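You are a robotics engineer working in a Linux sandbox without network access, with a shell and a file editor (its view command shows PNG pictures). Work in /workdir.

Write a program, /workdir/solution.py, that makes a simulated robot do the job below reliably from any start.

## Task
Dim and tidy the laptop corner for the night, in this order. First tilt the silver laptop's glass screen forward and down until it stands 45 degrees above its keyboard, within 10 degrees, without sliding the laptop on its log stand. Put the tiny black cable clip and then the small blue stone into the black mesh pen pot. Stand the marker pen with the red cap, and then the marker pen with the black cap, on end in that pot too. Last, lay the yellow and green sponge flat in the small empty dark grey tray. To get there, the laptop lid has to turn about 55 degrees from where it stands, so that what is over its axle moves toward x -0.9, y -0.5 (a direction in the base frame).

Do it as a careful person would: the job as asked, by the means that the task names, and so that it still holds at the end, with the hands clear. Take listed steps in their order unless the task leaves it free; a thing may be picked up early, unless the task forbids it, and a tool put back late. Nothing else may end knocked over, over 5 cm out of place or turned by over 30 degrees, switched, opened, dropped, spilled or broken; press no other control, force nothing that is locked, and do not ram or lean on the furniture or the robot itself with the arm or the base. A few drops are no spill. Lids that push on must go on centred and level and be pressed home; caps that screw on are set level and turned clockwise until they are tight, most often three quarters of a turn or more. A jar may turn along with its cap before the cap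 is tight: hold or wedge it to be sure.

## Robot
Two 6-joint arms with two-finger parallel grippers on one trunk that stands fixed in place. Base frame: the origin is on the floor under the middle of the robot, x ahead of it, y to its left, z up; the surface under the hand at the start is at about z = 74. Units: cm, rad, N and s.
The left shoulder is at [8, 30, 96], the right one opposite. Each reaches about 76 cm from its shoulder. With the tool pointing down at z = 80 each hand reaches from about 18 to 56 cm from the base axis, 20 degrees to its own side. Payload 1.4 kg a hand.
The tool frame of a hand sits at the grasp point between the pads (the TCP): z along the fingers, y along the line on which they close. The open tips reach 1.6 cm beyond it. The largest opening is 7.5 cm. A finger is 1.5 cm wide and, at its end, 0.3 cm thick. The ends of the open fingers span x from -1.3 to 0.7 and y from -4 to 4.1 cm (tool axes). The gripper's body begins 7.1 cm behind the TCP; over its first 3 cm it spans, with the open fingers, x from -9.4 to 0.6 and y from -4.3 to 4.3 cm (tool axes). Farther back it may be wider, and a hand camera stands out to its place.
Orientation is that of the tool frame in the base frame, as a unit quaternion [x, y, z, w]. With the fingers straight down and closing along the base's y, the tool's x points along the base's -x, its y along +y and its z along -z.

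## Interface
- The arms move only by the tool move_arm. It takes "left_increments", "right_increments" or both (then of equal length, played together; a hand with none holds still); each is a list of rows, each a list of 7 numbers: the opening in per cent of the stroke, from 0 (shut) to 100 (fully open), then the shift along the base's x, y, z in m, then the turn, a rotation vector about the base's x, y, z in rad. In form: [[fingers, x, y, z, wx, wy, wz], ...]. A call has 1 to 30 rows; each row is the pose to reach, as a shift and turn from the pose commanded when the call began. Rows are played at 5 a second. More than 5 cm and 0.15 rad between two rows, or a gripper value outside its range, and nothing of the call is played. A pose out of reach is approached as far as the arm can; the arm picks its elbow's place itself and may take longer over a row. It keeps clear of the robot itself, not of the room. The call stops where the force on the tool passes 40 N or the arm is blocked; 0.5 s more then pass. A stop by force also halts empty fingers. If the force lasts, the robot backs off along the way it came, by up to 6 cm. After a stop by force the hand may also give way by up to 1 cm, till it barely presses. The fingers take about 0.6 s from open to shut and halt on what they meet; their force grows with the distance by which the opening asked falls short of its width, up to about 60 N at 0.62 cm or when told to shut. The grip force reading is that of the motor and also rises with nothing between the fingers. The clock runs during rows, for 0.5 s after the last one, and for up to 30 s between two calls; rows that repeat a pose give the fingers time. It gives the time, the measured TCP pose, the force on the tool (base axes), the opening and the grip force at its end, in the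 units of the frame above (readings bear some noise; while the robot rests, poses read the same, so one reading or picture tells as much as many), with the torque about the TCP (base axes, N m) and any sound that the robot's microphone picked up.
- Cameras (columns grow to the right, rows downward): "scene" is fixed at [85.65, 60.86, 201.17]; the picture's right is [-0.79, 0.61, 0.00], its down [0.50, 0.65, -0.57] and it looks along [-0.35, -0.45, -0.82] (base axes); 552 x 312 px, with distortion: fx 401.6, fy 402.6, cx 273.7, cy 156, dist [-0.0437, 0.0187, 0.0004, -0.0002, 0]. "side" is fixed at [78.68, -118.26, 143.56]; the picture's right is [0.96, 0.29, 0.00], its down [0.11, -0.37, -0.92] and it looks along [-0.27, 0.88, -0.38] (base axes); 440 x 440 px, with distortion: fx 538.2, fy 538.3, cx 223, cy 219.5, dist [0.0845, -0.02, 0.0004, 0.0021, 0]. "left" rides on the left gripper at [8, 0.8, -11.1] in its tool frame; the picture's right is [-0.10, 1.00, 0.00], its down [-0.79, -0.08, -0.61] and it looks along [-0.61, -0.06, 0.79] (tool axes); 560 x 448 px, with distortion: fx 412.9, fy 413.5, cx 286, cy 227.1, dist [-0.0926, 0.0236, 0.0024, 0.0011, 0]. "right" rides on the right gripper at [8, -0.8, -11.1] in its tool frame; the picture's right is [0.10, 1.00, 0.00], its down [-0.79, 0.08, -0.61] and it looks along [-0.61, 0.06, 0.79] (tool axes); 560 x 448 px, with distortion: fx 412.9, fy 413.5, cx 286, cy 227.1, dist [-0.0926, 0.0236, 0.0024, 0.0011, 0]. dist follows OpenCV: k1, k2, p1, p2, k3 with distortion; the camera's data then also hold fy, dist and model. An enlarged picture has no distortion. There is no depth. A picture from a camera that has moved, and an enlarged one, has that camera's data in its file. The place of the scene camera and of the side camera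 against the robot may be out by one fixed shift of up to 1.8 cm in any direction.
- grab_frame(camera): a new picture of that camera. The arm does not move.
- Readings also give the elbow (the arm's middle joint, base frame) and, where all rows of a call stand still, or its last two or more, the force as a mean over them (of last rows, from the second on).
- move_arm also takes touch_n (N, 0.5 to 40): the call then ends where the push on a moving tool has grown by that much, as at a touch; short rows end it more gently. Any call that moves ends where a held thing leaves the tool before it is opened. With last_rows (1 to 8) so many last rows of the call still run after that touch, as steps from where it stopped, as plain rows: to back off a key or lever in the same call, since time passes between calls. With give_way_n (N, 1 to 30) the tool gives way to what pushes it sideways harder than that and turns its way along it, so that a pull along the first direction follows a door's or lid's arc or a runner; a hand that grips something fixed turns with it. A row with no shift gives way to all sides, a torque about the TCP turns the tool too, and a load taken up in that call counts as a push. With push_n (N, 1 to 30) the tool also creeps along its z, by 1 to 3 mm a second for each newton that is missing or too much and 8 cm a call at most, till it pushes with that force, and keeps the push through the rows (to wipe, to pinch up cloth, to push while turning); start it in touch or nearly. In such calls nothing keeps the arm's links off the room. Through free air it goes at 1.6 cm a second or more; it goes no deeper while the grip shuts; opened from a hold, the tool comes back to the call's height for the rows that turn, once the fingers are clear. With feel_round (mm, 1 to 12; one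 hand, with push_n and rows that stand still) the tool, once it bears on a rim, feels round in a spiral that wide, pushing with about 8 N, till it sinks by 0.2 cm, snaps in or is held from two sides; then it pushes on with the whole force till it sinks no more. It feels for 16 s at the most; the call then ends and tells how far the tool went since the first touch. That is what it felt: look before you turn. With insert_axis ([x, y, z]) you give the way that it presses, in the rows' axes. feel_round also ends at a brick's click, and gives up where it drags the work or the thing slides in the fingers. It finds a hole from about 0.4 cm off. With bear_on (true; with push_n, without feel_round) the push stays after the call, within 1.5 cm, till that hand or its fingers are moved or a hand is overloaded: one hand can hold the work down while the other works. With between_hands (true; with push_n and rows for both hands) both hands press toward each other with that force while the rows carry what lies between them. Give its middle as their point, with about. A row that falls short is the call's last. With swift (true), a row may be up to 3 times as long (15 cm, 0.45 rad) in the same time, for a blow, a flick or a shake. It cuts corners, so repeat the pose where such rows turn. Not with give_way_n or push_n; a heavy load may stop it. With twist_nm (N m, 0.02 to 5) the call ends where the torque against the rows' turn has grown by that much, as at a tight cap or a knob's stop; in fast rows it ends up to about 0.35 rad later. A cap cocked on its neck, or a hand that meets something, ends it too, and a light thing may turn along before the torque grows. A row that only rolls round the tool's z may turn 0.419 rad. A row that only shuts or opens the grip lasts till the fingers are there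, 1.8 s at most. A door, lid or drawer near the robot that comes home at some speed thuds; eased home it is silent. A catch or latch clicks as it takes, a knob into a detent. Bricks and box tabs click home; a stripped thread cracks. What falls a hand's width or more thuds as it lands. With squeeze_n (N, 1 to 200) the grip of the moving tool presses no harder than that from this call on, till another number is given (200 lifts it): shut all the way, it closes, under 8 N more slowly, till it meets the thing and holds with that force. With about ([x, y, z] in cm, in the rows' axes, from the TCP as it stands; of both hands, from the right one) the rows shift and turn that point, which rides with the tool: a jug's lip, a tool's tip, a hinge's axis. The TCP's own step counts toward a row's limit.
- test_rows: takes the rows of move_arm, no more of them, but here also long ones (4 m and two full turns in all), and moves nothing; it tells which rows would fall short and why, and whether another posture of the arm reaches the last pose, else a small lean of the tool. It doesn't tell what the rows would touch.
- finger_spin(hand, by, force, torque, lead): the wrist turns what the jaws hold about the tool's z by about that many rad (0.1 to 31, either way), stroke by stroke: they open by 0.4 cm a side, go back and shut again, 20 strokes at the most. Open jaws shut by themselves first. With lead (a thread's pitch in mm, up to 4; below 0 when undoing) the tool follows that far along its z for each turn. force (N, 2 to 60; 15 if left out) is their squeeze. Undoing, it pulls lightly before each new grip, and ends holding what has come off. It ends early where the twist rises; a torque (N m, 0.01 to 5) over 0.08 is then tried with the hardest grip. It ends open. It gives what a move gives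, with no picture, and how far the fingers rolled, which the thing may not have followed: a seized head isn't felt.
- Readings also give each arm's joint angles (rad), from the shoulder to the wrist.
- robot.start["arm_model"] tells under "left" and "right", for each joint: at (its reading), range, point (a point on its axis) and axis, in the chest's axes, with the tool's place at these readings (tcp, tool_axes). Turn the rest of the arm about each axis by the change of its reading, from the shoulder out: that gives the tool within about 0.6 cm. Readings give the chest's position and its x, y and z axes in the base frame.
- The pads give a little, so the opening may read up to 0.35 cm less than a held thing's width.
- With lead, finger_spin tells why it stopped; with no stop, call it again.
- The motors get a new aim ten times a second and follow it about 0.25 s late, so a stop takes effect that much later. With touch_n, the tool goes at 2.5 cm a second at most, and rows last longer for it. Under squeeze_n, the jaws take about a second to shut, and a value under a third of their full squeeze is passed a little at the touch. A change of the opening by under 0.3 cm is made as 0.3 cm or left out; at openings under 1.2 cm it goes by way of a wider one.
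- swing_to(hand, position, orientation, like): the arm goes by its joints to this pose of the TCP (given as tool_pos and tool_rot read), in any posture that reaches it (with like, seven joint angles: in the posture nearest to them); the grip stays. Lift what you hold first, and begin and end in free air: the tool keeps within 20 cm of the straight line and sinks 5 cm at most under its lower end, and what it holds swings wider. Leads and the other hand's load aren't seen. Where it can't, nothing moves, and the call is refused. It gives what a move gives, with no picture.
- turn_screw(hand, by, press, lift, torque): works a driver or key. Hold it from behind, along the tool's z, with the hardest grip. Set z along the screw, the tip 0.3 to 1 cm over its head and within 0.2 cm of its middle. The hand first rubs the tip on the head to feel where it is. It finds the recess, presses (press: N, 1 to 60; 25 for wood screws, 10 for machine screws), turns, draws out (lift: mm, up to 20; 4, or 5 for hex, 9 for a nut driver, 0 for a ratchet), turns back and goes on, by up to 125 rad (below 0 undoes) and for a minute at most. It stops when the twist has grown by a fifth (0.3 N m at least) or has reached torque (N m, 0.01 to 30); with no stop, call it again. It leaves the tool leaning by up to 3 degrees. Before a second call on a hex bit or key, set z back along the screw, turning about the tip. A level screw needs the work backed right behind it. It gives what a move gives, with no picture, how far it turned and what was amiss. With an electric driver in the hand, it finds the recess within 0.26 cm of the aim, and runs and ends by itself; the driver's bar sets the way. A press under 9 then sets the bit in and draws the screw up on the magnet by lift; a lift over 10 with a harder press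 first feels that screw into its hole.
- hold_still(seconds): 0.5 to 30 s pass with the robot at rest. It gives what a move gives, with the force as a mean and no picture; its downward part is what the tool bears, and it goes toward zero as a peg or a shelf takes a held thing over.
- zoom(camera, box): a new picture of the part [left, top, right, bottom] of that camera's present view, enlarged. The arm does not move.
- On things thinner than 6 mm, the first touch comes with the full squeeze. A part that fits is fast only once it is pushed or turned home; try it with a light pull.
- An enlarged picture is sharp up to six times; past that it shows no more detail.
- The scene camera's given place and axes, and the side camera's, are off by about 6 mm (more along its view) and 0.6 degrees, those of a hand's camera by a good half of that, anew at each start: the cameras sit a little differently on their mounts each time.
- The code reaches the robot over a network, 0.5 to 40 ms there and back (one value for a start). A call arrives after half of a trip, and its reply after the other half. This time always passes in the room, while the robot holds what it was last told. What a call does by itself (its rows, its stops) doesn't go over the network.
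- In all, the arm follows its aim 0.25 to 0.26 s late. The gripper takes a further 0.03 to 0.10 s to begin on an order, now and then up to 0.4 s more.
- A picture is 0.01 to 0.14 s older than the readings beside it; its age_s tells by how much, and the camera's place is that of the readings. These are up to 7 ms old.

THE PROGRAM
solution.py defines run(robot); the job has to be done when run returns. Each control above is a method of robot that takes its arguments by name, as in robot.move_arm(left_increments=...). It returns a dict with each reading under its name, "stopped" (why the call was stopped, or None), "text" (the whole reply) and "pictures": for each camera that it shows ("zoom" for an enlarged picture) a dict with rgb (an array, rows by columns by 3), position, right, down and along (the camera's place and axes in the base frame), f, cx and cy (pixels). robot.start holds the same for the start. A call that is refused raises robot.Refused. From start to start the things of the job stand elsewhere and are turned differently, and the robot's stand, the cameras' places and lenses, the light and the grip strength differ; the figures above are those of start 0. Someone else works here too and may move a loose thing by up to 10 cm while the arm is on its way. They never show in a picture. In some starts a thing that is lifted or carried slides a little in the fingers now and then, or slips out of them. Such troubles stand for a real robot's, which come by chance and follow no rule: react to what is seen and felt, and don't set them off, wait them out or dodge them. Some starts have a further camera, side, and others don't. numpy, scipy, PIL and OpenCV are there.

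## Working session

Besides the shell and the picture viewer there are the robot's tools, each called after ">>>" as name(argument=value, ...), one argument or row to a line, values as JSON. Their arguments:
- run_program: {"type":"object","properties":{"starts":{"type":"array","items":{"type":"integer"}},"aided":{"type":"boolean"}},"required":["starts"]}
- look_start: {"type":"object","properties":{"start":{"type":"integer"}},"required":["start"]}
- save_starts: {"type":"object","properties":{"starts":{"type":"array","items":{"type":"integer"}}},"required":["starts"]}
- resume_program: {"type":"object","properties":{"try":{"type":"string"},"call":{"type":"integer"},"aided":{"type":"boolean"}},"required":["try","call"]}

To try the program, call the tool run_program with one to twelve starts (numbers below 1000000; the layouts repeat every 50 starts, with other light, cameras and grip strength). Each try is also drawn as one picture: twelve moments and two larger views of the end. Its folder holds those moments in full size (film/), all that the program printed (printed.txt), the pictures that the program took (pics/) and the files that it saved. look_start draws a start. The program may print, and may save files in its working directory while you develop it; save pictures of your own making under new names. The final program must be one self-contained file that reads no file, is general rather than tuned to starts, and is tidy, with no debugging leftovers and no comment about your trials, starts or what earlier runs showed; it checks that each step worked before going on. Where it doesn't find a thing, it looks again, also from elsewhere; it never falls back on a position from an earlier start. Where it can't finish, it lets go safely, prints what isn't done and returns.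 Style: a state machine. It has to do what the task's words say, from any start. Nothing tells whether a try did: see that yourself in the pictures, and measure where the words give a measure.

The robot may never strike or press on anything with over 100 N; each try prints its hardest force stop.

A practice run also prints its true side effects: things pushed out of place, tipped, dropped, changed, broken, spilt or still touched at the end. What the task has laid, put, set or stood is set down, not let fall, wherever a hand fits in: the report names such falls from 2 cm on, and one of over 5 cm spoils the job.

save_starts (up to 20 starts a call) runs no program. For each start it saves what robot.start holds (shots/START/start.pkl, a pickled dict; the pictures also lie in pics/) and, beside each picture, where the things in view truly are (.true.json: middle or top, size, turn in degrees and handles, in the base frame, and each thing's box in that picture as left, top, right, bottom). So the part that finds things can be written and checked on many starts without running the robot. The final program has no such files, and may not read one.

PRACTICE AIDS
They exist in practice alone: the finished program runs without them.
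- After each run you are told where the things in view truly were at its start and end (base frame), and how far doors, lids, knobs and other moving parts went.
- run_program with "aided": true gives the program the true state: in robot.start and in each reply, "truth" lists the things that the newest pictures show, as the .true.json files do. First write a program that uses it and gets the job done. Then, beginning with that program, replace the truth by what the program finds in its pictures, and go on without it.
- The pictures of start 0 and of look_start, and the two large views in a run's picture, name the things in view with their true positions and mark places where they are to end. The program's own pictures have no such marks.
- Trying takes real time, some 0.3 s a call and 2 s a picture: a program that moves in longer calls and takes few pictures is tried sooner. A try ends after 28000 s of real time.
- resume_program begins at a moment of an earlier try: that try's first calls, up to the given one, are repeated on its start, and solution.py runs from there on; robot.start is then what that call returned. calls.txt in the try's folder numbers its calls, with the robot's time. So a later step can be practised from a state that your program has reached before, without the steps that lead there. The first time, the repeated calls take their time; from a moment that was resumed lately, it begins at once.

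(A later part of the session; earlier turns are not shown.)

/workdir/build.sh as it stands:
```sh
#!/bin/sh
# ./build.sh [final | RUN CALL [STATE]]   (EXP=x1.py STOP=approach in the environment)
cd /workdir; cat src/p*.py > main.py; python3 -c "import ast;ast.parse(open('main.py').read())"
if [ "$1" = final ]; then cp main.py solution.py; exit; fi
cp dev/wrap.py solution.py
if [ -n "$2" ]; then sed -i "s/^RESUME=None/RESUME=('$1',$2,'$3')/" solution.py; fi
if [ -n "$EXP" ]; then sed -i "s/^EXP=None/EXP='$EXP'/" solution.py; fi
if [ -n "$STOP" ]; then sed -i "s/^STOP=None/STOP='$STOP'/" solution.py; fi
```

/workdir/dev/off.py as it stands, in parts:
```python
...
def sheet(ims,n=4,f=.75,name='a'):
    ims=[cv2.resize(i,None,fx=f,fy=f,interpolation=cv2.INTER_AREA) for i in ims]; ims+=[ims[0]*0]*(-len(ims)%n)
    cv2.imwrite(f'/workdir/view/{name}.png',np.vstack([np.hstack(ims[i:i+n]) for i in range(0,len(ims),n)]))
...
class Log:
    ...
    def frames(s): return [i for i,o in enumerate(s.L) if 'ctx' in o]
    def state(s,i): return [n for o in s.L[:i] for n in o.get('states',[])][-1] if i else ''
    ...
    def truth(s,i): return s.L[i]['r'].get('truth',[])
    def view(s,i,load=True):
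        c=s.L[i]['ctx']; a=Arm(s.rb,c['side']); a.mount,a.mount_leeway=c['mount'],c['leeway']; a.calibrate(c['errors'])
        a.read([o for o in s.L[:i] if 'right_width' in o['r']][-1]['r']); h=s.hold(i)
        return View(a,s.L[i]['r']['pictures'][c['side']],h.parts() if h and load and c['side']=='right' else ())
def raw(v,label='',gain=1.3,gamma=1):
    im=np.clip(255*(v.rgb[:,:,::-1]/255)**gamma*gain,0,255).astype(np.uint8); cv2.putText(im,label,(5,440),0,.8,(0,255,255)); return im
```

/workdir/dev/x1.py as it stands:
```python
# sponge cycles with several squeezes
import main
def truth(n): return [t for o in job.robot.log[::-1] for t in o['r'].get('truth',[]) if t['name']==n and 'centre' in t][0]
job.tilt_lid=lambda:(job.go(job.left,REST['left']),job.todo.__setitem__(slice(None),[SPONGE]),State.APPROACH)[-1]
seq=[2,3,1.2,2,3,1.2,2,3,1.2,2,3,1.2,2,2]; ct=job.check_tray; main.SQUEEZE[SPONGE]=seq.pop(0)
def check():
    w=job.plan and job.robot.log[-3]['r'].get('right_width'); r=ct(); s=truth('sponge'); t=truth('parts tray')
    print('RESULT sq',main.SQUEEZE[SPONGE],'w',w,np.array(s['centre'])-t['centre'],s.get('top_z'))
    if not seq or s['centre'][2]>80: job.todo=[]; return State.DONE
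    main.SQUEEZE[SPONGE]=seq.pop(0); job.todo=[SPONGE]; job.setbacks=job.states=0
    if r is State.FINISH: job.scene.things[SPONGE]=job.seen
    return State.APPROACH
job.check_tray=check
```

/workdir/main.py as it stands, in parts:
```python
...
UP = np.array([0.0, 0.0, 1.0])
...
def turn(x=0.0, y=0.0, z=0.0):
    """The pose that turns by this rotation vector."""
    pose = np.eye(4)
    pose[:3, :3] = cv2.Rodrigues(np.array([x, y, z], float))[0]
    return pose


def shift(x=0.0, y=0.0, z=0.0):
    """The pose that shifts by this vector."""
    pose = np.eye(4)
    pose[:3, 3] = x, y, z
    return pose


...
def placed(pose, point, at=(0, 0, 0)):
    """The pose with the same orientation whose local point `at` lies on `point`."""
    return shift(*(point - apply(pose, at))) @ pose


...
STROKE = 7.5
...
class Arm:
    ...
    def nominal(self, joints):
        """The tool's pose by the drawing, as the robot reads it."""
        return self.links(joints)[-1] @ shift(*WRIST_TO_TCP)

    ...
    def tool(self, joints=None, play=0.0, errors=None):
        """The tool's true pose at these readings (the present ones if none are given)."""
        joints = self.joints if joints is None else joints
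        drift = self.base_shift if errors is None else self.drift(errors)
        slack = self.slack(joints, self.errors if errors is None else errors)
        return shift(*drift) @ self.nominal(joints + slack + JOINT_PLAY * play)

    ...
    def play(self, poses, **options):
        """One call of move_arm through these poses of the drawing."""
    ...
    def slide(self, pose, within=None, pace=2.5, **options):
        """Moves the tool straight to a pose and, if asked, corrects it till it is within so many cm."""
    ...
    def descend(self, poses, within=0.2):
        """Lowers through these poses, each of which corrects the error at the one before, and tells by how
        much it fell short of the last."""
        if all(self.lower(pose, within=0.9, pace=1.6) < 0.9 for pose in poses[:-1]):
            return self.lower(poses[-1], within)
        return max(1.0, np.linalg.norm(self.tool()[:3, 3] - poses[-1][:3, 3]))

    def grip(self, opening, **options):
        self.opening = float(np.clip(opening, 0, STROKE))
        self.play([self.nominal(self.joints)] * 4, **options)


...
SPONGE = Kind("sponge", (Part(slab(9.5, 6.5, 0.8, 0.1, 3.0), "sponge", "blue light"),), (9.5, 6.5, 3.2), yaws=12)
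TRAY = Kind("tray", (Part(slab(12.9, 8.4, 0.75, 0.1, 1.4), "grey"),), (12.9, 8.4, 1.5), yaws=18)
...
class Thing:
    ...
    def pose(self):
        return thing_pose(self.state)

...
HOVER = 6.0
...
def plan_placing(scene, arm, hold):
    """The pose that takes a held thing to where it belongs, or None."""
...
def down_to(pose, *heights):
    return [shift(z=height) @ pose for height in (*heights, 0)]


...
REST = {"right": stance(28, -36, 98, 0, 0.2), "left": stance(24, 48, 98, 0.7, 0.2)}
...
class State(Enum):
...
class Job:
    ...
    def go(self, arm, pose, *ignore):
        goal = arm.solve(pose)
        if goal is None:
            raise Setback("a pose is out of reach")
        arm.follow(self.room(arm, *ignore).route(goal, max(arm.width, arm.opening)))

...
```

View /workdir/runs/021_start62/film.png

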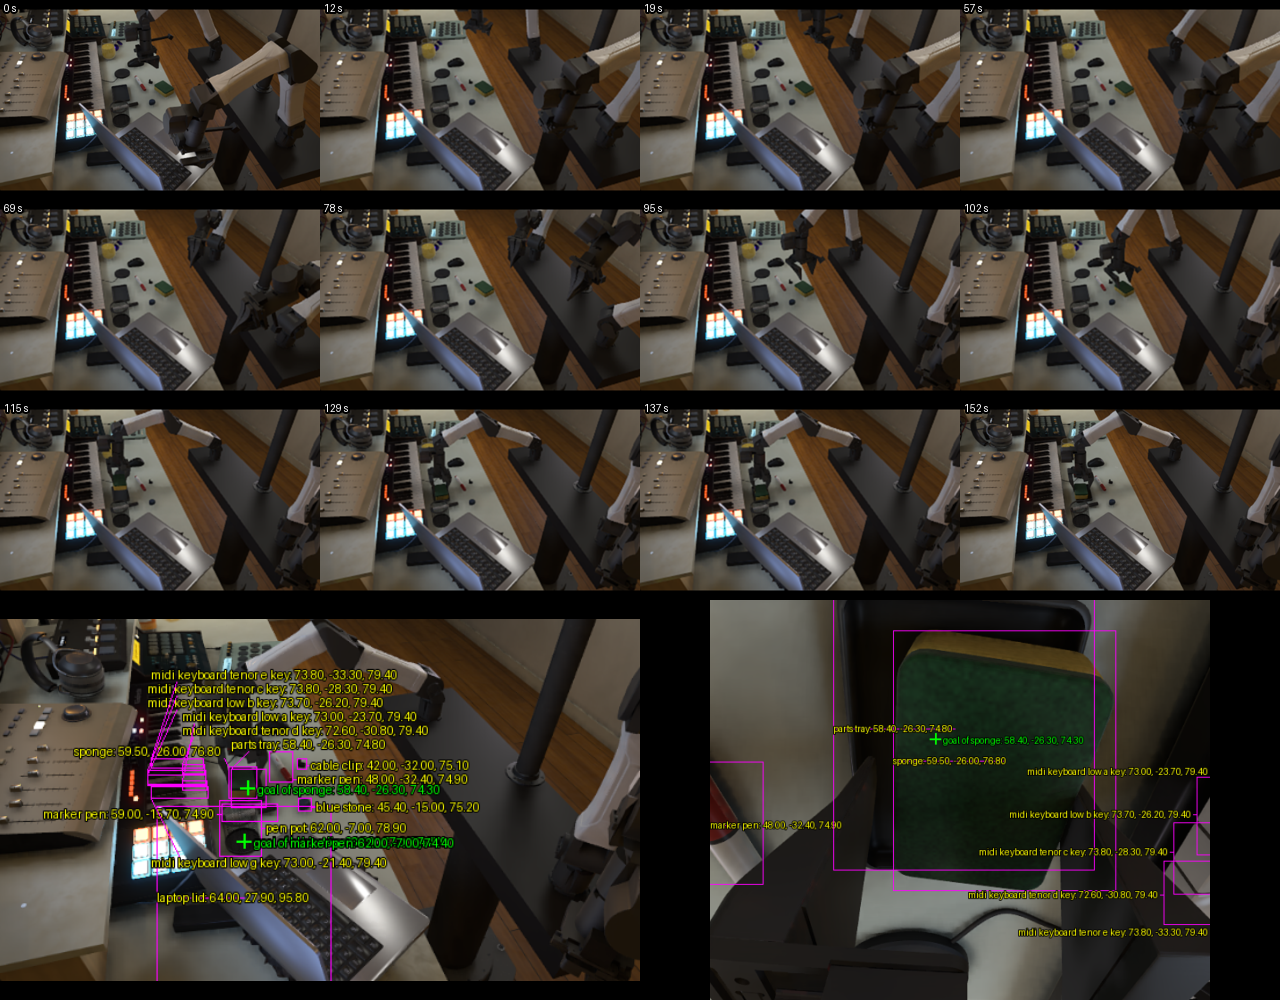

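```bash
cd /workdir/dev && ls ../runs | tail -14; cat > t37.py <<'E'
from off import *
for d in sys.argv[1:]:
    G=Log(d); print('==',d); on=False
    for i,o in enumerate(G.L):
        if o['name']!='move_arm' or 'right_increments' not in o['args']: continue
        t=[t for t in G.truth(i) if t['name']=='sponge']; r=o['r']
        if not t: continue
        p=np.array(r['right_tool_pos']); c=np.array(t[0]['centre'])
        if np.linalg.norm(p-c)<8.5:
            R=Rotation.from_quat(r['right_tool_rot']).as_matrix()
            print(i,G.state(i)[:5],p,'w',r['right_width'],'f',r['right_finger_force'],'c',c,'top',t[0]['top_z'],'rel',(c-p)@R,'y',R[:,1].round(1),'z',R[:,2].round(1))
E
python3 t37.py 015_start0 017_start57 017_start12 019_start4 020_*62 2>&1 | cut -c1-170; python3 t37.py $(cd ../runs; ls -d 020*) | cut -c1-170
```

```text
012_start3
013_start1
014_start1
015_start0
015_start4
016_start12
016_start4
017_start12
017_start4
017_start57
018_start4
019_start4
020_start62
021_start62
== 015_start0
260 appro [ 32.55 -13.49  83.52] w 7.48 f 0.1 c [ 33.1 -13.3  75.6] top 77.2 rel [-0.34 -0.4   7.92] y [-0.9  0.3 -0. ] z [ 0. -0. -1.]
262 grasp [ 33.1  -13.    79.94] w 7.48 f 0.0 c [ 33.1 -13.3  75.6] top 77.2 rel [ 0.33 -0.03  4.34] y [-0.9  0.3 -0. ] z [ 0.  0. -1.]
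263 grasp [ 32.67 -13.36  79.63] w 7.48 f 0.1 c [ 33.1 -13.3  75.6] top 77.2 rel [-0.19 -0.35  4.03] y [-0.9  0.3 -0. ] z [ 0. -0. -1.]
264 grasp [ 32.85 -13.31  77.35] w 7.48 f 0.1 c [ 33.1 -13.3  75.6] top 77.2 rel [-0.08 -0.21  1.75] y [-0.9  0.3 -0. ] z [ 0.  0. -1.]
265 grasp [ 32.68 -13.4   77.17] w 7.48 f 0.0 c [ 33.1 -13.3  75.6] top 77.2 rel [-0.23 -0.36  1.57] y [-0.9  0.3 -0. ] z [ 0. -0. -1.]
266 grasp [ 32.59 -13.59  77.03] w 5.5 f 4.3 c [ 33.  -13.3  75.6] top 77.2 rel [-0.42 -0.29  1.43] y [-1.   0.3 -0. ] z [ 0. -0. -1.]
267 grasp [ 32.4  -13.64  82.31] w 5.48 f 3.8 c [ 32.8 -13.4  80.8] top 82.4 rel [-0.38 -0.3   1.5 ] y [-0.9  0.3 -0. ] z [-0. -0. -1.]
268 aim [ 44.58 -39.35  93.36] w 5.48 f 3.8 c [ 44.8 -38.7  91.9] top 93.6 rel [-0.64 -0.24  1.46] y [-1. -0. -0.] z [ 0.  0. -1.]
270 lay [ 55.21 -33.08  83.96] w 5.48 f 3.6 c [ 55.4 -32.7  82.5] top 84.2 rel [-0.37 -0.19  1.46] y [-1. -0. -0.] z [ 0.  0. -1.]
271 lay [ 55.52 -32.77  79.58] w 5.48 f 4.0 c [ 55.7 -32.4  78.1] top 79.8 rel [-0.37 -0.18  1.48] y [-1. -0. -0.] z [ 0. -0. -1.]
272 lay [ 55.4  -32.77  79.15] w 5.48 f 3.2 c [ 55.6 -32.4  77.6] top 79.3 rel [-0.38 -0.21  1.55] y [-1. -0. -0.] z [ 0. -0. -1.]
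273 lay [ 55.36 -32.86  79.15] w 5.48 f 3.2 c [ 55.6 -32.4  77.6] top 79.3 rel [-0.47 -0.25  1.55] y [-1. -0. -0.] z [ 0. -0. -1.]
274 lay [ 55.08 -32.9   79.19] w 5.48 f 2.8 c [ 55.3 -32.4  77.6] top 79.3 rel [-0.51 -0.25  1.58] y [-1. -0.  0.] z [-0. -0. -1.]
275 lay [ 55.9  -32.83  78.97] w 5.48 f 3.1 c [ 56.1 -32.4  77.5] top 79.2 rel [-0.44 -0.17  1.47] y [-1. -0. -0.] z [ 0. -0. -1.]
276 lay [ 55.34 -32.84  77.39] w 5.5 f 4.7 c [ 55.6 -32.4  76. ] top 77.6 rel [-0.44 -0.26  1.39] y [-1. -0. -0.] z [ 0. -0. -1.]
277 lay [ 55.35 -32.87  77.2 ] w 7.48 f 0.0 c [ 55.2 -32.5  76. ] top 77.6 rel [-0.39  0.15  1.19] y [-1. -0. -0.] z [ 0. -0. -1.]
278 lay [ 54.81 -32.89  81.68] w 7.48 f 0.0 c [ 54.9 -32.5  76. ] top 77.6 rel [-0.46 -0.26  5.67] y [-1. -0.  0.] z [-0. -0. -1.]
== 017_start57
189 appro [ 34.71 -12.08  83.73] w 7.51 f 0.0 c [ 35.6 -12.8  75.6] top 77.2 rel [ 0.6  -1.29  8.09] y [-0.2  1.   0. ] z [ 0.2  0.1 -1. ]
191 grasp [ 35.47 -11.94  81.82] w 7.51 f 0.0 c [ 35.6 -12.8  75.6] top 77.2 rel [ 1.13 -1.22  6.06] y [-0.2  1.   0.1] z [ 0.2  0.1 -1. ]
192 grasp [ 35.15 -12.15  79.72] w 7.51 f 0.0 c [ 35.6 -12.8  75.6] top 77.2 rel [ 0.34 -0.93  4.08] y [-0.2  1.   0.1] z [ 0.1  0.1 -1. ]
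193 grasp [ 35.11 -12.08  77.34] w 7.51 f 0.0 c [ 35.6 -12.8  75.6] top 77.2 rel [-0.07 -0.88  1.73] y [-0.2  1.   0. ] z [ 0.1  0.1 -1. ]
194 grasp [ 35.03 -12.18  77.16] w 5.41 f 3.7 c [ 35.6 -12.8  75.6] top 77.2 rel [-0.2  -0.79  1.58] y [-0.2  1.   0. ] z [ 0.1  0.1 -1. ]
195 grasp [ 34.67 -12.41  82.88] w 5.07 f 4.3 c [ 35.2 -13.1  81.1] top 82.8 rel [-0.15 -0.85  1.78] y [-0.2  1.   0. ] z [ 0.1  0.1 -1. ]
196 aim [ 44.56 -13.49  89.16] w 5.07 f 3.7 c [ 45.1 -14.2  87.5] top 90.4 rel [-0.02 -0.46  1.83] y [0.5 0.9 0.1] z [ 0.4 -0.2 -0.9]
198 lay [ 51.19 -31.15  84.45] w 5.07 f 3.7 c [ 51.5 -30.5  82.9] top 84.6 rel [-0.35 -0.31  1.64] y [-1.  -0.1 -0. ] z [ 0.   0.2 -1. ]
199 lay [ 50.65 -30.99  81.9 ] w 5.07 f 4.2 c [ 50.9 -30.5  80.4] top 82.1 rel [-0.21 -0.26  1.56] y [-1.  -0.1 -0. ] z [ 0.   0.2 -1. ]
200 lay [ 50.82 -31.    80.75] w 5.07 f 3.8 c [ 51.1 -30.5  79.2] top 80.9 rel [-0.21 -0.28  1.62] y [-1.  -0.1 -0. ] z [ 0.   0.2 -1. ]
201 lay [ 50.62 -31.04  79.16] w 5.07 f 4.4 c [ 50.9 -30.6  77.6] top 79.4 rel [-0.15 -0.29  1.61] y [-1.  -0.1 -0. ] z [ 0.   0.2 -1. ]
202 lay [ 50.95 -31.11  77.81] w 5.07 f 4.2 c [ 51.2 -30.6  76.3] top 78.0 rel [-0.24 -0.26  1.58] y [-1.  -0.1 -0. ] z [ 0.   0.2 -1. ]
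203 lay [ 51.   -31.05  77.82] w 7.45 f 0.1 c [ 51.3 -30.6  76. ] top 77.6 rel [-0.12 -0.28  1.87] y [-1.  -0.1 -0. ] z [ 0.   0.2 -1. ]
204 lay [ 50.29 -31.01  82.32] w 7.45 f 0.1 c [ 52.  -30.1  76.6] top 78.8 rel [ 0.2  -1.77  5.77] y [-1.  -0.1 -0. ] z [-0.   0.2 -1. ]
211 appro [ 52.05 -29.67  84.42] w 7.45 f 0.0 c [ 52.  -30.1  76.6] top 78.8 rel [ 0.57 -0.44  7.8 ] y [1.  0.2 0. ] z [ 0.1 -0.1 -1. ]
213 grasp [ 52.77 -30.82  82.82] w 7.45 f 0.0 c [ 52.  -30.1  76.6] top 78.8 rel [ 1.61 -1.02  6.01] y [1.  0.2 0.1] z [ 0.1 -0.1 -1. ]
214 grasp [ 52.88 -30.9   82.74] w 7.45 f 0.2 c [ 52.  -30.1  76.6] top 78.8 rel [ 1.7  -1.12  5.91] y [1.  0.2 0.1] z [ 0.1 -0.1 -1. ]
215 grasp [ 52.54 -30.75  81.14] w 7.45 f 0.0 c [ 52.  -30.1  76.6] top 78.8 rel [ 1.29 -0.69  4.38] y [1.  0.2 0.1] z [ 0.1 -0.1 -1. ]
216 grasp [ 52.36 -30.75  78.4 ] w 7.45 f 0.1 c [ 52.  -30.1  76.6] top 78.8 rel [ 0.91 -0.33  1.69] y [1.  0.2 0. ] z [ 0.1 -0.1 -1. ]
217 grasp [ 52.15 -30.71  78.03] w 5.24 f 3.1 c [ 51.7 -30.1  76.5] top 78.6 rel [ 0.85 -0.39  1.43] y [1.  0.2 0. ] z [ 0.1 -0.1 -1. ]
218 grasp [ 52.08 -30.7   83.43] w 4.9 f 4.1 c [ 51.5 -30.1  81.7] top 83.9 rel [ 0.88 -0.52  1.62] y [1.  0.2 0. ] z [ 0.1 -0.1 -1. ]
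219 aim [ 44.83 -14.02  90.16] w 4.9 f 4.4 c [ 44.9 -14.5  88.3] top 91.7 rel [ 0.51 -0.55  1.77] y [0.5 0.8 0.1] z [ 0.4 -0.2 -0.9]
221 lay [ 50.93 -30.94  83.58] w 4.9 f 3.9 c [ 51.3 -30.9  82. ] top 84.2 rel [ 0.25 -0.3   1.58] y [-1.  -0.1 -0. ] z [ 0.   0.2 -1. ]
222 lay [ 50.68 -30.97  81.88] w 4.9 f 3.9 c [ 51.1 -30.9  80.3] top 82.6 rel [ 0.25 -0.38  1.57] y [-1.  -0.1 -0. ] z [ 0.   0.2 -1. ]
223 lay [ 50.85 -30.85  80.66] w 4.9 f 4.0 c [ 51.3 -30.9  79.1] top 81.4 rel [ 0.37 -0.39  1.53] y [-1.  -0.1 -0. ] z [ 0.   0.2 -1. ]
224 lay [ 50.65 -30.89  79.09] w 4.9 f 4.6 c [ 51.1 -30.9  77.5] top 79.8 rel [ 0.33 -0.41  1.57] y [-1.  -0.1 -0. ] z [ 0.   0.2 -1. ]
225 lay [ 50.88 -30.92  77.79] w 4.93 f 3.9 c [ 51.3 -31.   76.4] top 78.5 rel [ 0.35 -0.37  1.36] y [-1.  -0.1 -0. ] z [ 0.   0.2 -1. ]
226 lay [ 50.83 -30.97  77.76] w 7.51 f 0.1 c [ 50.9 -31.   76. ] top 77.6 rel [ 0.33 -0.02  1.73] y [-1.  -0.1 -0. ] z [ 0.   0.2 -1. ]
227 lay [ 50.38 -31.    82.44] w 7.51 f 0.0 c [ 50.9 -31.   76. ] top 77.6 rel [ 1.14 -0.5   6.34] y [-1.  -0.1 -0. ] z [-0.   0.2 -1. ]
== 017_start12
286 appro [ 36.59 -23.48  83.41] w 7.45 f 0.0 c [ 36.7 -23.3  75.6] top 77.2 rel [0.25 0.01 7.81] y [0.9 0.4 0. ] z [ 0. -0. -1.]
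288 grasp [ 37.44 -23.42  81.52] w 7.45 f 0.0 c [ 36.7 -23.3  75.6] top 77.2 rel [ 0.52 -0.81  5.89] y [0.9 0.4 0. ] z [ 0. -0. -1.]
289 grasp [ 37.17 -23.44  79.47] w 7.45 f 0.1 c [ 36.7 -23.3  75.6] top 77.2 rel [ 0.39 -0.48  3.85] y [0.9 0.4 0. ] z [ 0. -0. -1.]
290 grasp [ 36.87 -23.44  77.22] w 7.45 f 0.1 c [ 36.7 -23.3  75.6] top 77.2 rel [ 0.22 -0.13  1.61] y [0.9 0.4 0. ] z [ 0. -0. -1.]
291 grasp [ 37.02 -23.46  77.18] w 4.98 f 4.5 c [ 36.7 -23.3  75.6] top 77.2 rel [ 0.3  -0.27  1.57] y [0.9 0.4 0. ] z [ 0. -0. -1.]
292 grasp [ 36.45 -23.43  82.59] w 4.97 f 4.2 c [ 36.1 -23.3  80.8] top 82.5 rel [ 0.27 -0.27  1.79] y [ 0.9  0.4 -0. ] z [-0. -0. -1.]
293 aim [ 46.32 -22.87  92.19] w 4.97 f 3.7 c [ 46.1 -22.5  90.3] top 92.3 rel [ 0.36 -0.52  1.83] y [ 1.  -0.1  0.1] z [ 0.1 -0.  -1. ]
295 lay [ 59.88 -26.76  84.23] w 4.97 f 3.2 c [ 59.7 -26.3  82.2] top 84.2 rel [ 0.47 -0.48  1.98] y [ 1.  -0.1  0.1] z [ 0.1 -0.  -1. ]
296 lay [ 59.72 -26.67  82.71] w 4.97 f 3.3 c [ 59.5 -26.2  80.7] top 82.7 rel [ 0.46 -0.5   1.96] y [ 1.  -0.1  0.1] z [ 0.1 -0.  -1. ]
297 lay [ 59.8  -26.77  81.29] w 4.97 f 3.8 c [ 59.5 -26.3  79.3] top 81.3 rel [ 0.46 -0.58  1.93] y [ 1.  -0.1  0.1] z [ 0.1 -0.  -1. ]
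298 lay [ 59.69 -26.75  79.65] w 4.97 f 3.5 c [ 59.5 -26.3  77.7] top 79.6 rel [ 0.45 -0.46  1.9 ] y [ 1.  -0.1  0.1] z [ 0.1 -0.  -1. ]
299 lay [ 59.76 -26.87  78.2 ] w 4.97 f 3.9 c [ 59.5 -26.4  76.2] top 78.2 rel [ 0.46 -0.55  1.94] y [ 1.  -0.1  0.1] z [ 0.1 -0.  -1. ]
300 lay [ 59.64 -26.87  77.85] w 7.47 f 0.1 c [ 59.6 -26.4  76. ] top 77.6 rel [ 0.48 -0.3   1.82] y [ 1.  -0.1  0.1] z [ 0.1 -0.  -1. ]
301 lay [ 59.23 -26.87  82.32] w 7.47 f 0.1 c [ 59.3 -26.5  79.7] top 81.4 rel [ 0.39 -0.22  2.61] y [ 1.  -0.1  0.1] z [ 0.1 -0.  -1. ]
302 check [ 54.47 -27.69  89.19] w 7.47 f 0.0 c [ 54.3 -27.4  86.2] top 87.8 rel [0.93 0.24 2.85] y [0. 1. 0.] z [ 0.3  0.  -1. ]
304 check [ 55.61 -35.2   86.94] w 7.47 f 0.1 c [ 55.5 -34.5  84.5] top 86.8 rel [0.6  0.49 2.42] y [-0.9  0.5 -0. ] z [ 0.2  0.4 -0.9]
306 finis [ 28.15 -36.33  97.77] w 7.47 f 0.0 c [ 28.1 -35.7  95.2] top 97.1 rel [0.68 0.61 2.48] y [0. 1. 0.] z [ 0.2 -0.  -1. ]
== 019_start4
24 appro [ 31.07 -10.46  83.04] w 7.48 f 0.1 c [ 31.6 -10.1  75.6] top 77.2 rel [-0.89  0.13  7.41] y [-0.4  0.9 -0. ] z [-0. -0. -1.]
26 grasp [31.72 -9.92 81.23] w 7.48 f 0.0 c [ 31.6 -10.1  75.6] top 77.2 rel [ 0.06 -0.15  5.63] y [-0.4  0.9  0. ] z [-0. -0. -1.]
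27 grasp [ 31.5  -10.12  79.42] w 7.48 f 0.0 c [ 31.6 -10.1  75.6] top 77.2 rel [-0.18 -0.05  3.82] y [-0.4  0.9  0. ] z [-0. -0. -1.]
28 grasp [ 31.43 -10.18  77.1 ] w 7.48 f 0.1 c [ 31.6 -10.1  75.6] top 77.2 rel [-0.24 -0.    1.49] y [-0.4  0.9  0. ] z [-0. -0. -1.]
29 grasp [ 31.4  -10.14  77.02] w 5.86 f 2.7 c [31.5 -9.9 75.6] top 77.2 rel [-0.24  0.17  1.41] y [-0.4  0.9  0. ] z [-0. -0. -1.]
30 grasp [ 30.97 -10.51  82.36] w 5.86 f 3.0 c [ 31.1 -10.3  80.8] top 82.5 rel [-0.29  0.14  1.55] y [-0.4  0.9 -0. ] z [-0. -0. -1.]
31 aim [ 43.75 -19.26  92.06] w 5.86 f 2.1 c [ 43.6 -19.2  90.7] top 92.4 rel [ 0.07 -0.1   1.36] y [ 1. -0. -0.] z [-0. -0. -1.]
33 lay [ 56.01 -21.79  84.62] w 5.86 f 2.5 c [ 55.9 -21.7  83.3] top 85.0 rel [ 0.07 -0.1   1.32] y [ 1. -0. -0.] z [-0.  0. -1.]
34 lay [ 55.88 -21.81  82.16] w 5.86 f 2.5 c [ 55.8 -21.7  80.8] top 82.5 rel [ 0.09 -0.05  1.36] y [ 1. -0. -0.] z [-0.  0. -1.]
35 lay [ 55.8  -21.67  80.42] w 5.86 f 2.1 c [ 55.7 -21.7  79. ] top 80.7 rel [-0.06 -0.06  1.42] y [ 1. -0. -0.] z [-0.  0. -1.]
36 lay [ 55.61 -21.66  79.08] w 5.86 f 2.3 c [ 55.5 -21.7  77.7] top 79.3 rel [-0.06 -0.05  1.38] y [ 1. -0. -0.] z [-0.  0. -1.]
37 lay [ 55.93 -21.66  77.54] w 5.86 f 2.1 c [ 55.8 -21.6  76.2] top 77.8 rel [ 0.04 -0.1   1.34] y [ 1. -0. -0.] z [-0.  0. -1.]
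38 lay [ 55.93 -21.66  77.53] w 7.45 f 0.1 c [ 55.9 -21.7  76. ] top 77.6 rel [-0.07  0.01  1.53] y [ 1. -0. -0.] z [-0.  0. -1.]
39 lay [ 55.36 -21.66  81.94] w 7.45 f 0.1 c [ 55.6 -21.7  76. ] top 77.6 rel [-0.12  0.58  5.92] y [ 1.  -0.  -0.1] z [-0.1  0.  -1. ]
Traceback (most recent call last):
  File "/workdir/dev/t37.py", line 3, in <module>
    G=Log(d); print('==',d); on=False
  File "/workdir/dev/off.py", line 66, in __init__
    s.L=pickle.load(open(f'/workdir/runs/{d}/log.pkl','rb')); s.rb=R(); s.rb.start=s.L[0]['r']
                    ~~~~^^^^^^^^^^^^^^^^^^^^^^^^^^^^^^^^^^^
FileNotFoundError: [Errno 2] No such file or directory: '/workdir/runs/020_*62/log.pkl'
== 020_start62
30 appro [ 37.13 -23.34  83.43] w 7.45 f 0.2 c [ 36.7 -23.3  75.6] top 77.2 rel [ 0.38 -0.55  7.81] y [0.9 0.4 0. ] z [ 0. -0. -1.]
32 grasp [ 37.   -23.43  81.26] w 7.45 f 0.0 c [ 36.7 -23.3  75.6] top 77.2 rel [ 0.37 -0.35  5.65] y [0.9 0.4 0. ] z [ 0. -0. -1.]
33 grasp [ 36.98 -23.44  79.33] w 7.45 f 0.0 c [ 36.7 -23.3  75.6] top 77.2 rel [ 0.31 -0.27  3.72] y [0.9 0.4 0. ] z [ 0. -0. -1.]
34 grasp [ 36.76 -23.5   77.21] w 7.45 f 0.0 c [ 36.7 -23.3  75.6] top 77.2 rel [ 0.25 -0.01  1.6 ] y [0.9 0.4 0. ] z [ 0. -0. -1.]
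35 grasp [ 36.74 -23.54  77.07] w 6.16 f 0.9 c [ 36.5 -23.4  75.6] top 77.2 rel [ 0.25 -0.19  1.46] y [0.9 0.4 0. ] z [ 0. -0. -1.]
36 grasp [ 36.31 -23.48  82.52] w 5.79 f 2.1 c [ 36.  -23.5  80.9] top 82.5 rel [ 0.13 -0.29  1.62] y [ 0.9  0.4 -0. ] z [ 0. -0. -1.]
37 aim [ 46.74 -23.17  92.58] w 5.79 f 2.6 c [ 46.5 -22.9  90.8] top 92.8 rel [ 0.26 -0.51  1.72] y [ 1.  -0.1  0.1] z [ 0.1 -0.  -1. ]
39 lay [ 59.91 -26.62  84.55] w 5.79 f 2.2 c [ 59.6 -26.3  82.7] top 84.7 rel [ 0.32 -0.59  1.78] y [ 1.  -0.1  0.1] z [ 0.1 -0.  -1. ]
40 lay [ 59.59 -26.72  82.39] w 5.79 f 2.5 c [ 59.3 -26.4  80.6] top 82.5 rel [ 0.31 -0.52  1.74] y [ 1.  -0.1  0.1] z [ 0.1 -0.  -1. ]
41 lay [ 59.69 -26.77  81.04] w 5.79 f 2.2 c [ 59.4 -26.4  79.2] top 81.1 rel [ 0.35 -0.54  1.78] y [ 1.  -0.1  0.1] z [ 0.1 -0.  -1. ]
42 lay [ 59.68 -26.75  79.68] w 5.79 f 1.3 c [ 59.4 -26.5  77.9] top 79.8 rel [ 0.24 -0.52  1.73] y [ 1.  -0.1  0.1] z [ 0.1 -0.  -1. ]
43 lay [ 59.63 -26.73  78.06] w 5.79 f 2.5 c [ 59.4 -26.6  76.3] top 78.2 rel [ 0.13 -0.46  1.71] y [ 1.  -0.1  0.1] z [ 0.1 -0.  -1. ]
44 lay [ 59.67 -26.76  77.99] w 7.5 f 0.1 c [ 59.6 -26.6  76. ] top 77.6 rel [ 0.18 -0.34  1.96] y [ 1.  -0.1  0.1] z [ 0.1 -0.  -1. ]
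45 lay [ 59.26 -26.82  82.59] w 7.5 f 0.1 c [ 59.3 -26.6  80.1] top 82.1 rel [ 0.26 -0.24  2.48] y [ 1.  -0.1  0.1] z [ 0.1 -0.  -1. ]
```

```bash
cd /workdir/dev && python3 - <<'E'
from off import *
G=Log('017_start12'); print(G.frames()[-5:]); H=Log('020_start62'); print(H.frames()[-4:])
ims=[raw(G.view(i),str(i),1.2,.6) for i in (294,303,305)]+[raw(H.view(i),str(i),1.2,.6) for i in H.frames()[-3:]]
sheet(ims,n=3,f=1)
for i in (299,300,301,302,304,306): print(i,[t for t in G.truth(i) if t['name']=='sponge'])
E
```

```text
[285, 287, 294, 303, 305]
[91, 93, 95, 97]
299 [{'name': 'sponge', 'centre': [59.5, -26.4, 76.2], 'corners': [[62.7, -30.8, 75.3], [62.8, -22.0, 75.3], [56.5, -21.9, 77.3], [56.5, -30.8, 77.3]], 'top_z': 78.2}]
300 [{'name': 'sponge', 'centre': [59.6, -26.4, 76.0], 'corners': [[62.6, -30.9, 74.7], [62.7, -22.0, 74.7], [56.7, -21.9, 74.7], [56.6, -30.9, 74.7]], 'top_z': 77.6}]
301 [{'name': 'sponge', 'centre': [59.3, -26.5, 79.7], 'corners': [[62.3, -30.9, 80.8], [62.3, -22.0, 80.8], [56.2, -22.0, 78.5], [56.2, -30.9, 78.5]], 'top_z': 81.4}]
302 [{'name': 'sponge', 'centre': [54.3, -27.4, 86.2], 'corners': [[58.9, -30.4, 84.9], [58.8, -24.4, 85.0], [49.8, -24.5, 87.5], [49.9, -30.5, 84.9]], 'top_z': 87.8}]
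304 [{'name': 'sponge', 'centre': [55.5, -34.5, 84.5], 'corners': [[60.7, -32.6, 84.1], [55.9, -29.1, 83.4], [50.4, -36.4, 84.8], [55.6, -39.9, 83.0]], 'top_z': 86.8}]
306 [{'name': 'sponge', 'centre': [28.1, -35.7, 95.2], 'corners': [[32.7, -32.8, 96.0], [23.8, -32.4, 96.2], [23.5, -38.7, 94.3], [32.5, -39.0, 94.1]], 'top_z': 97.1}]
```

View /workdir/view/a.png

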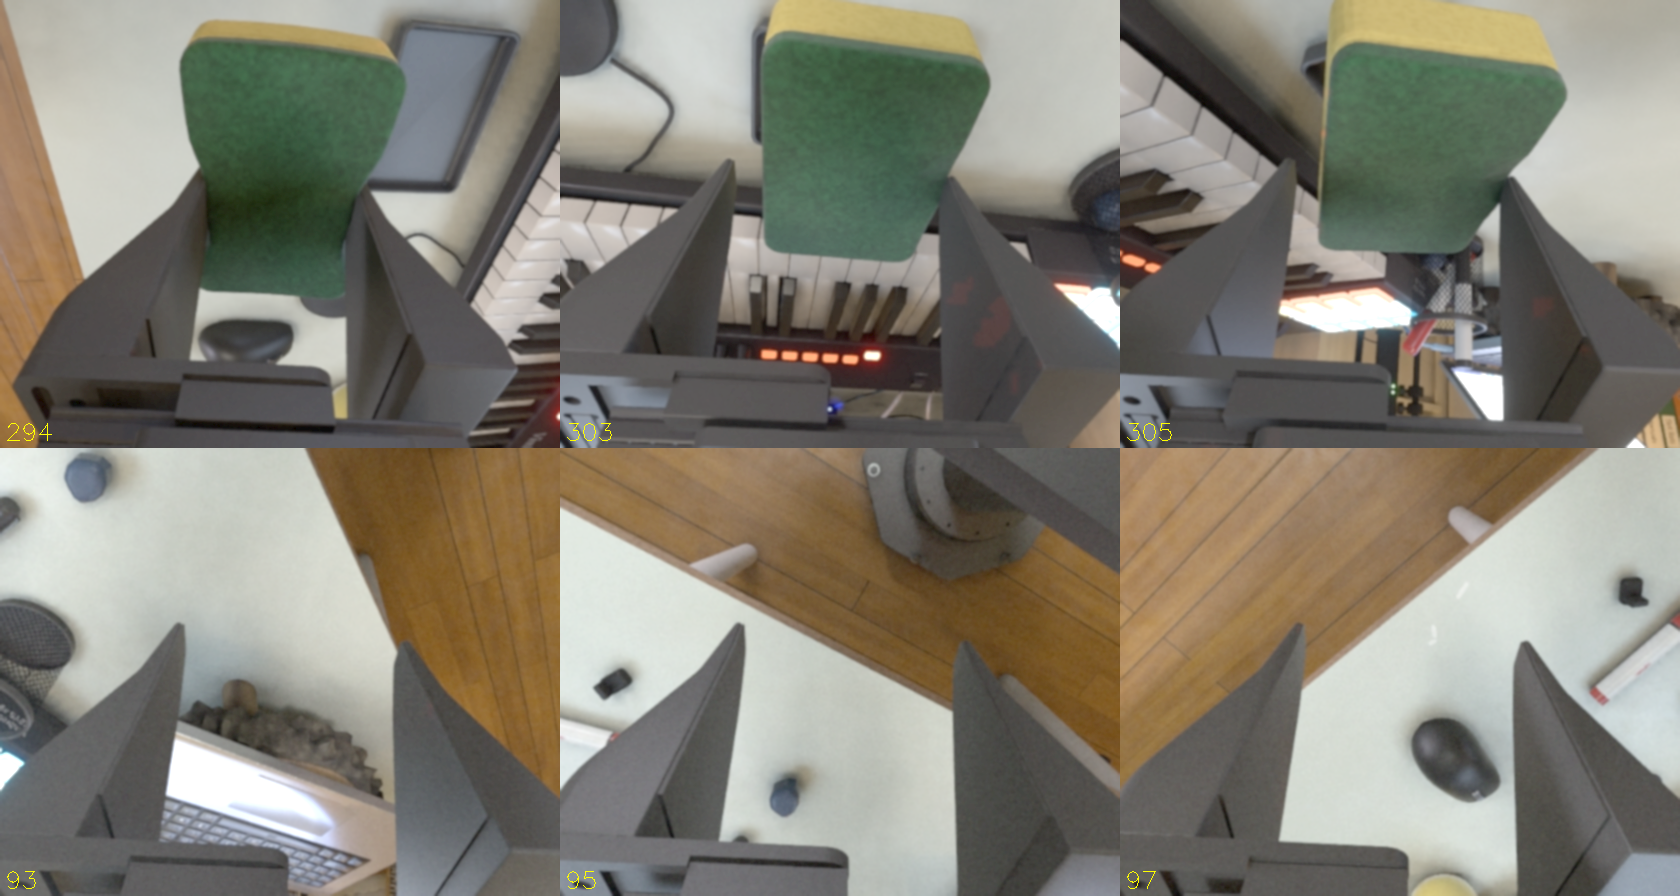

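```bash
cd /workdir && cat > dev/x3.py <<'E'
# sponge release trials in the tray, with the truth
import main
def truth(n): return [t for o in job.robot.log[::-1] for t in o['r'].get('truth',[]) if t['name']==n and 'centre' in t][0]
job.tilt_lid=lambda:(job.go(job.left,REST['left']),job.todo.__setitem__(slice(None),[SPONGE]),State.APPROACH)[-1]
def lay():
    a=job.right; plan=plan_placing(job.scene,a,job.hold); job.go(a,shift(z=HOVER)@plan.pose,TRAY)
    y=plan.pose[:3,1]*[1,1,0]; y/=np.linalg.norm(y); x=np.cross(y,UP); rel=lambda:(np.array(truth('sponge')['centre'])-truth('parts tray')['centre']).round(1)
    print('lean',round(np.arcsin(plan.pose[2,1]),2),'y',y); tray0=np.array(truth('parts tray')['centre'])
    for n,up in enumerate([.9]*14+[0]*14):
        P=shift(*(np.array(truth('parts tray')['centre'])-tray0)*[1,1,0])@plan.pose
        if n:
            Q=shift(*rel()*[1,1,0])@shift(x=.3)@P
            a.descend(down_to(Q,3,1.7),within=.3); a.grip(0,squeeze_n=2); a.grip(0); a.slide(shift(z=3)@Q,pace=1.5)
        w=a.width
        a.descend(down_to(P,1.7),within=.3); t0=a.tool()[:3,3]
        if up: a.slide(shift(z=up)@a.tool(),pace=.5)
        t1=a.tool()[:3,3]; ra=rel()
        a.grip(STROKE); r0=rel()
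        a.slide(shift(z=2.8)@a.tool(),pace=1.5); r1=rel()
        print('\nT',n,up,'w',w,(t1-t0).round(1),ra,r0,r1,'hand',(a.tool()[:3,3]-t1).round(1),end=' ')
        for how in ('squeeze','along','twist','deep','shake'):
            if rel()[2]<1.5: break
            if how=='squeeze':
                a.slide(placed(P,t0+.6*UP),pace=1.5); a.grip(0,squeeze_n=2); a.grip(STROKE)
            if how=='along':
                a.slide(placed(P,t0+.5*UP),pace=1.5); a.slide(placed(P,t0+.5*UP+2.5*x),pace=1.5)
            if how=='twist':
                a.slide(placed(P,t0+.8*UP),pace=1.5); a.slide(placed(turn(z=.3)@P,t0+.8*UP),pace=1.5)
            if how=='deep':
                a.slide(placed(P,t0),pace=1.5); a.slide(placed(P,t0+1.2*y),pace=1.5)
            if how=='shake':
                a.slide(placed(P,t0+1*UP),pace=1.5); a.play([shift(z=6)@a.nominal(a.joints)]*3,swift=True); print(how,rel(),end=' ')
            else: a.slide(shift(z=2.8)@a.tool(),pace=1.5); print(how,rel(),end=' ')
        if rel()[2]>1.5: break
    job.todo=[]; return State.DONE
job.lay=lay
E
EXP=x3.py ./build.sh 021_start62 37; grep -n "^RESUME\|^EXP" solution.py
```

```text
7:RESUME=('021_start62',37,'')
9:EXP='x3.py'
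```

>>> resume_program(
  try="021_start62",
  call=37,
  aided=true,
)

```text
start 62: the program ran to its end; ended at 727 s after 321 calls; force stops 0; side effects: cell tray was pushed out of place; picture: runs/022_start62/film.png
truly, at the start (base frame, cm): laptop lid middle [64.0, 27.9, 95.8], turned to 100.1 degrees (shut 0.0, open 125.0); cable clip middle [42.0, -32.0, 75.1], turned -32.0 degrees; pen pot middle [62.0, -7.0, 78.9], turned -90.0 degrees; blue stone middle [45.4, -15.0, 75.2], turned 16.0 degrees; marker pen middle [48.0, -32.4, 74.9], turned 101.0 degrees; pen pot top [62.0, -7.0, 74.4], turned -90.0 degrees; marker pen middle [59.0, -15.7, 74.9], turned -176.0 degrees; sponge middle [36.7, -23.3, 75.6]; parts tray top [59.8, -26.4, 74.3], turned 88.0 degrees; laptop control key middle [44.7, 32.0, 84.2], slid to -0.0 (shut 0.0, open 0.2); laptop function key middle [45.8, 30.1, 84.2], slid to -0.0 (shut 0.0, open 0.2); laptop alt key middle [46.9, 28.2, 84.2], slid to -0.0 (shut 0.0, open 0.2); laptop shift key middle [47.1, 32.1, 84.2], slid to -0.0 (shut 0.0, open 0.2); laptop z key middle [48.8, 29.3, 84.2], slid to -0.0 (shut 0.0, open 0.2); laptop caps key middle [48.5, 34.2, 84.2], slid to -0.0 (shut 0.0, open 0.2); laptop a key middle [49.6, 32.3, 84.2], slid to -0.0 (shut 0.0, open 0.2)
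truly, at the end (base frame, cm): laptop lid middle [64.0, 27.9, 95.8], turned to 100.1 degrees (shut 0.0, open 125.0); cable clip middle [42.0, -32.0, 75.1], turned -32.0 degrees; pen pot middle [62.0, -7.0, 78.9], turned -90.0 degrees; blue stone middle [45.4, -15.0, 75.2], turned 16.0 degrees; marker pen middle [48.0, -32.4, 74.9], turned 101.0 degrees; pen pot top [62.0, -7.0, 74.4], turned -90.0 degrees; marker pen middle [59.0, -15.7, 74.9], turned -176.0 degrees; sponge middle [53.4, -25.9, 76.0]; parts tray top [54.0, -25.7, 74.3], turned 90.0 degrees; parts tray middle [54.0, -25.7, 74.8], turned 90.0 degrees; midi keyboard low a key middle [73.0, -23.7, 79.4], turned to -0.0 degrees (shut 0.0, open 3.0); midi keyboard tenor d key middle [72.6, -30.8, 79.4], turned to -0.0 degrees (shut 0.0, open 3.0); midi keyboard low g key middle [73.0, -21.4, 79.4], turned to -0.0 degrees (shut 0.0, open 3.0); charging pad middle [56.2, -45.0, 74.5], turned -90.0 degrees; midi keyboard low b key middle [73.7, -26.2, 79.4], turned to -0.0 degrees (shut 0.0, open 3.0); midi keyboard tenor c key middle [73.8, -28.3, 79.4], turned to -0.0 degrees (shut 0.0, open 3.0)
truly, parts that move: laptop lid turns from 0 (shut) to 125 (open) degrees: 100.1 at the start, 100.1 to 100.1 on the way, 100.1 at the end; laptop control key slides from 0 (shut) to 2 (open) mm: -0 at the start, -0 to -0 on the way, -0 at the end; laptop function key slides from 0 (shut) to 2 (open) mm: -0 at the start, -0 to -0 on the way, -0 at the end; laptop alt key slides from 0 (shut) to 2 (open) mm: -0 at the start, -0 to -0 on the way, -0 at the end; laptop shift key slides from 0 (shut) to 2 (open) mm: -0 at the start, -0 to -0 on the way, -0 at the end; laptop z key slides from 0 (shut) to 2 (open) mm: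 -0 at the start, -0 to -0 on the way, -0 at the end; laptop caps key slides from 0 (shut) to 2 (open) mm: -0 at the start, -0 to -0 on the way, -0 at the end; laptop a key slides from 0 (shut) to 2 (open) mm: -0 at the start, -0 to -0 on the way, -0 at the end
2.5] 
T 4 0.9 w 6.06 [ 0.1 -0.   0.8] [-0.2 -0.3  2. ] [-0.3 -0.3  1.2] [-0.3 -0.3  1.2] hand [-0.1 -0.1  2.4] 
T 5 0.9 w 6.02 [-0.1  0.   0.6] [-0.4 -0.1  1.8] [-0.4 -0.1  1.2] [-0.4 -0.1  1.2] hand [ 0.1 -0.   2.7] 
T 6 0.9 w 5.99 [-0.2  0.   0.5] [-0.6 -0.1  1.7] [-0.6 -0.1  1.2] [-0.6 -0.1  1.2] hand [ 0.  -0.   2.8] 
T 7 0.9 w 5.83 [-0.2  0.   0.4] [-0.4  0.   1.7] [-0.5  0.   1.2] [-0.5  0.   1.2] hand [0.  0.1 2.6] 
T 8 0.9 w 6.04 [-0.3  0.   0.3] [-0.6  0.   1.3] [-0.6  0.   1.2] [-0.6  0.   1.2] hand [-0.1  0.   2.6] 
T 9 0.9 w 6.04 [-0.3  0.   0.5] [-0.2  0.1  1.8] [-0.1  0.1  1.2] [-0.1  0.1  1.2] hand [ 0.  -0.   2.7] 
T 10 0.9 w 6.04 [ 0.  -0.   0.7] [-0.6  0.   2. ] [-0.6  0.1  1.2] [-0.6  0.1  1.2] hand [-0.   0.   2.7] 
T 11 0.9 w 5.99 [-0.1 -0.1  0.5] [-0.7  0.   1.5] [-0.6  0.   1.2] [-0.6  0.   1.2] hand [0.  0.1 2.8] 
T 12 0.9 w 6.19 [-0.1  0.1  0.6] [-0.2  0.   1.8] [-0.3  0.   1.2] [-0.3  0.   1.2] hand [-0.   0.   2.6] 
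T 13 0.9 w 6.04 [-0.3  0.   0.4] [-0.5  0.   1.5] [-0.6  0.   1.2] [-0.6  0.   1.2] hand [0.1 0.  3.1] 
T 14 0 w 5.97 [0. 0. 0.] [-0.2 -0.2  1.5] [-0.2 -0.2  1.2] [-0.2 -0.2  1.2] hand [ 0.  -0.   2.6] 
T 15 0 w 6.19 [0. 0. 0.] [-0.4 -0.2  1.2] [-0.3 -0.2  1.2] [-0.3 -0.2  1.2] hand [-0.   0.   2.6] 
T 16 0 w 6.04 [0. 0. 0.] [-0.4  0.   1.2] [-0.4  0.   1.2] [-0.4  0.   1.2] hand [-0.1  0.   2.6] 
T 17 0 w 5.72 [0. 0. 0.] [0.1 0.  1.3] [0.1 0.  1.2] [0.1 0.  1.2] hand [-0.1  0.1  2.3] 
T 18 0 w 6.06 [0. 0. 0.] [-0.3  0.   1.6] [-0.3 -0.1  1.2] [ 0.4 -0.1  2.1] hand [-0.3  0.   2.6] squeeze [ 0.  -0.2  1.2] 
T 19 0 w 6.04 [0. 0. 0.] [-0.3 -0.3  1.4] [-0.3 -0.4  1.2] [ 0.3 -0.3  2. ] hand [-0.3 -0.   2.4] squeeze [-0.2 -0.3  1.2] 
T 20 0 w 6.06 [0. 0. 0.] [-0.5 -0.2  1.2] [-0.5 -0.2  1.2] [-0.5 -0.2  1.2] hand [ 0.  -0.   2.5] 
T 21 0 w 6.02 [0. 0. 0.] [-0.1 -0.2  1.2] [-0.2 -0.2  1.2] [-0.2 -0.2  1.2] hand [-0.2  0.1  2.5] 
T 22 0 w 6.04 [0. 0. 0.] [-0.5 -0.3  1.2] [-0.6 -0.2  1.2] [-0.6 -0.2  1.2] hand [-0.2  0.1  2.6] 
T 23 0 w 5.74 [0. 0. 0.] [-0.2  0.   1.3] [-0.1  0.   1.2] [-0.1  0.   1.2] hand [0.  0.  2.8] 
T 24 0 w 6.06 [0. 0. 0.] [-0.6 -0.1  1.2] [-0.6 -0.1  1.2] [-0.6 -0.1  1.2] hand [-0.2  0.   2.5] 
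T 25 0 w 5.81 [0. 0. 0.] [-0.4 -0.2  1.3] [-0.3 -0.2  1.2] [-0.3 -0.2  1.2] hand [ 0.1 -0.   2.5] 
T 26 0 w 6.04 [0. 0. 0.] [-0.4  0.   1.4] [-0.4  0.   1.2] [-0.4  0.   1.2] hand [-0.2  0.1  2.5] 
T 27 0 w 6.06 [0. 0. 0.] [-0.5 -0.1  1.2] [-0.6 -0.2  1.2] [-0.6 -0.2  1.2] hand [-0.  -0.   2.6] cpu 6 calls 322
```

```bash
cd /workdir && head -c 900 runs/022_start62/printed.txt
```

```text
[37 t109] survey [37 t109] aim lean 0.1 y [1. 0. 0.]

T 0 0.9 w 6.16 [-0.2  0.   0.3] [-0.6  0.1  1.8] [-0.5  0.1  1.2] [-0.5  0.1  1.2] hand [ 0.2 -0.1  3. ] 
T 1 0.9 w 5.59 [-0.   0.   0.5] [-0.5  0.4  1.7] [-0.5  0.5  1.2] [-0.5  0.5  1.2] hand [0.  0.1 2.9] 
T 2 0.9 w 5.93 [-0.3 -0.1  0.5] [-0.3  0.   1.4] [-0.3 -0.1  1.2] [-0.3 -0.1  1.2] hand [ 0.  -0.1  2.3] 
T 3 0.9 w 5.72 [-0.2  0.1  0.5] [-0.6 -0.2  1.6] [-0.5 -0.2  1.2] [-0.5 -0.2  1.2] hand [-0.   0.   2.5] 
T 4 0.9 w 6.06 [ 0.1 -0.   0.8] [-0.2 -0.3  2. ] [-0.3 -0.3  1.2] [-0.3 -0.3  1.2] hand [-0.1 -0.1  2.4] 
T 5 0.9 w 6.02 [-0.1  0.   0.6] [-0.4 -0.1  1.8] [-0.4 -0.1  1.2] [-0.4 -0.1  1.2] hand [ 0.1 -0.   2.7] 
T 6 0.9 w 5.99 [-0.2  0.   0.5] [-0.6 -0.1  1.7] [-0.6 -0.1  1.2] [-0.6 -0.1  1.2] hand [ 0.  -0.   2.8] 
T 7 0.9 w 5.83 [-0.2  0.   0.4] [-0.4  0.   1.7] [-0.5  0.   1.2] [-0.5  0.   1.2] hand [0.  0.1 2.6] 
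T 8 
```

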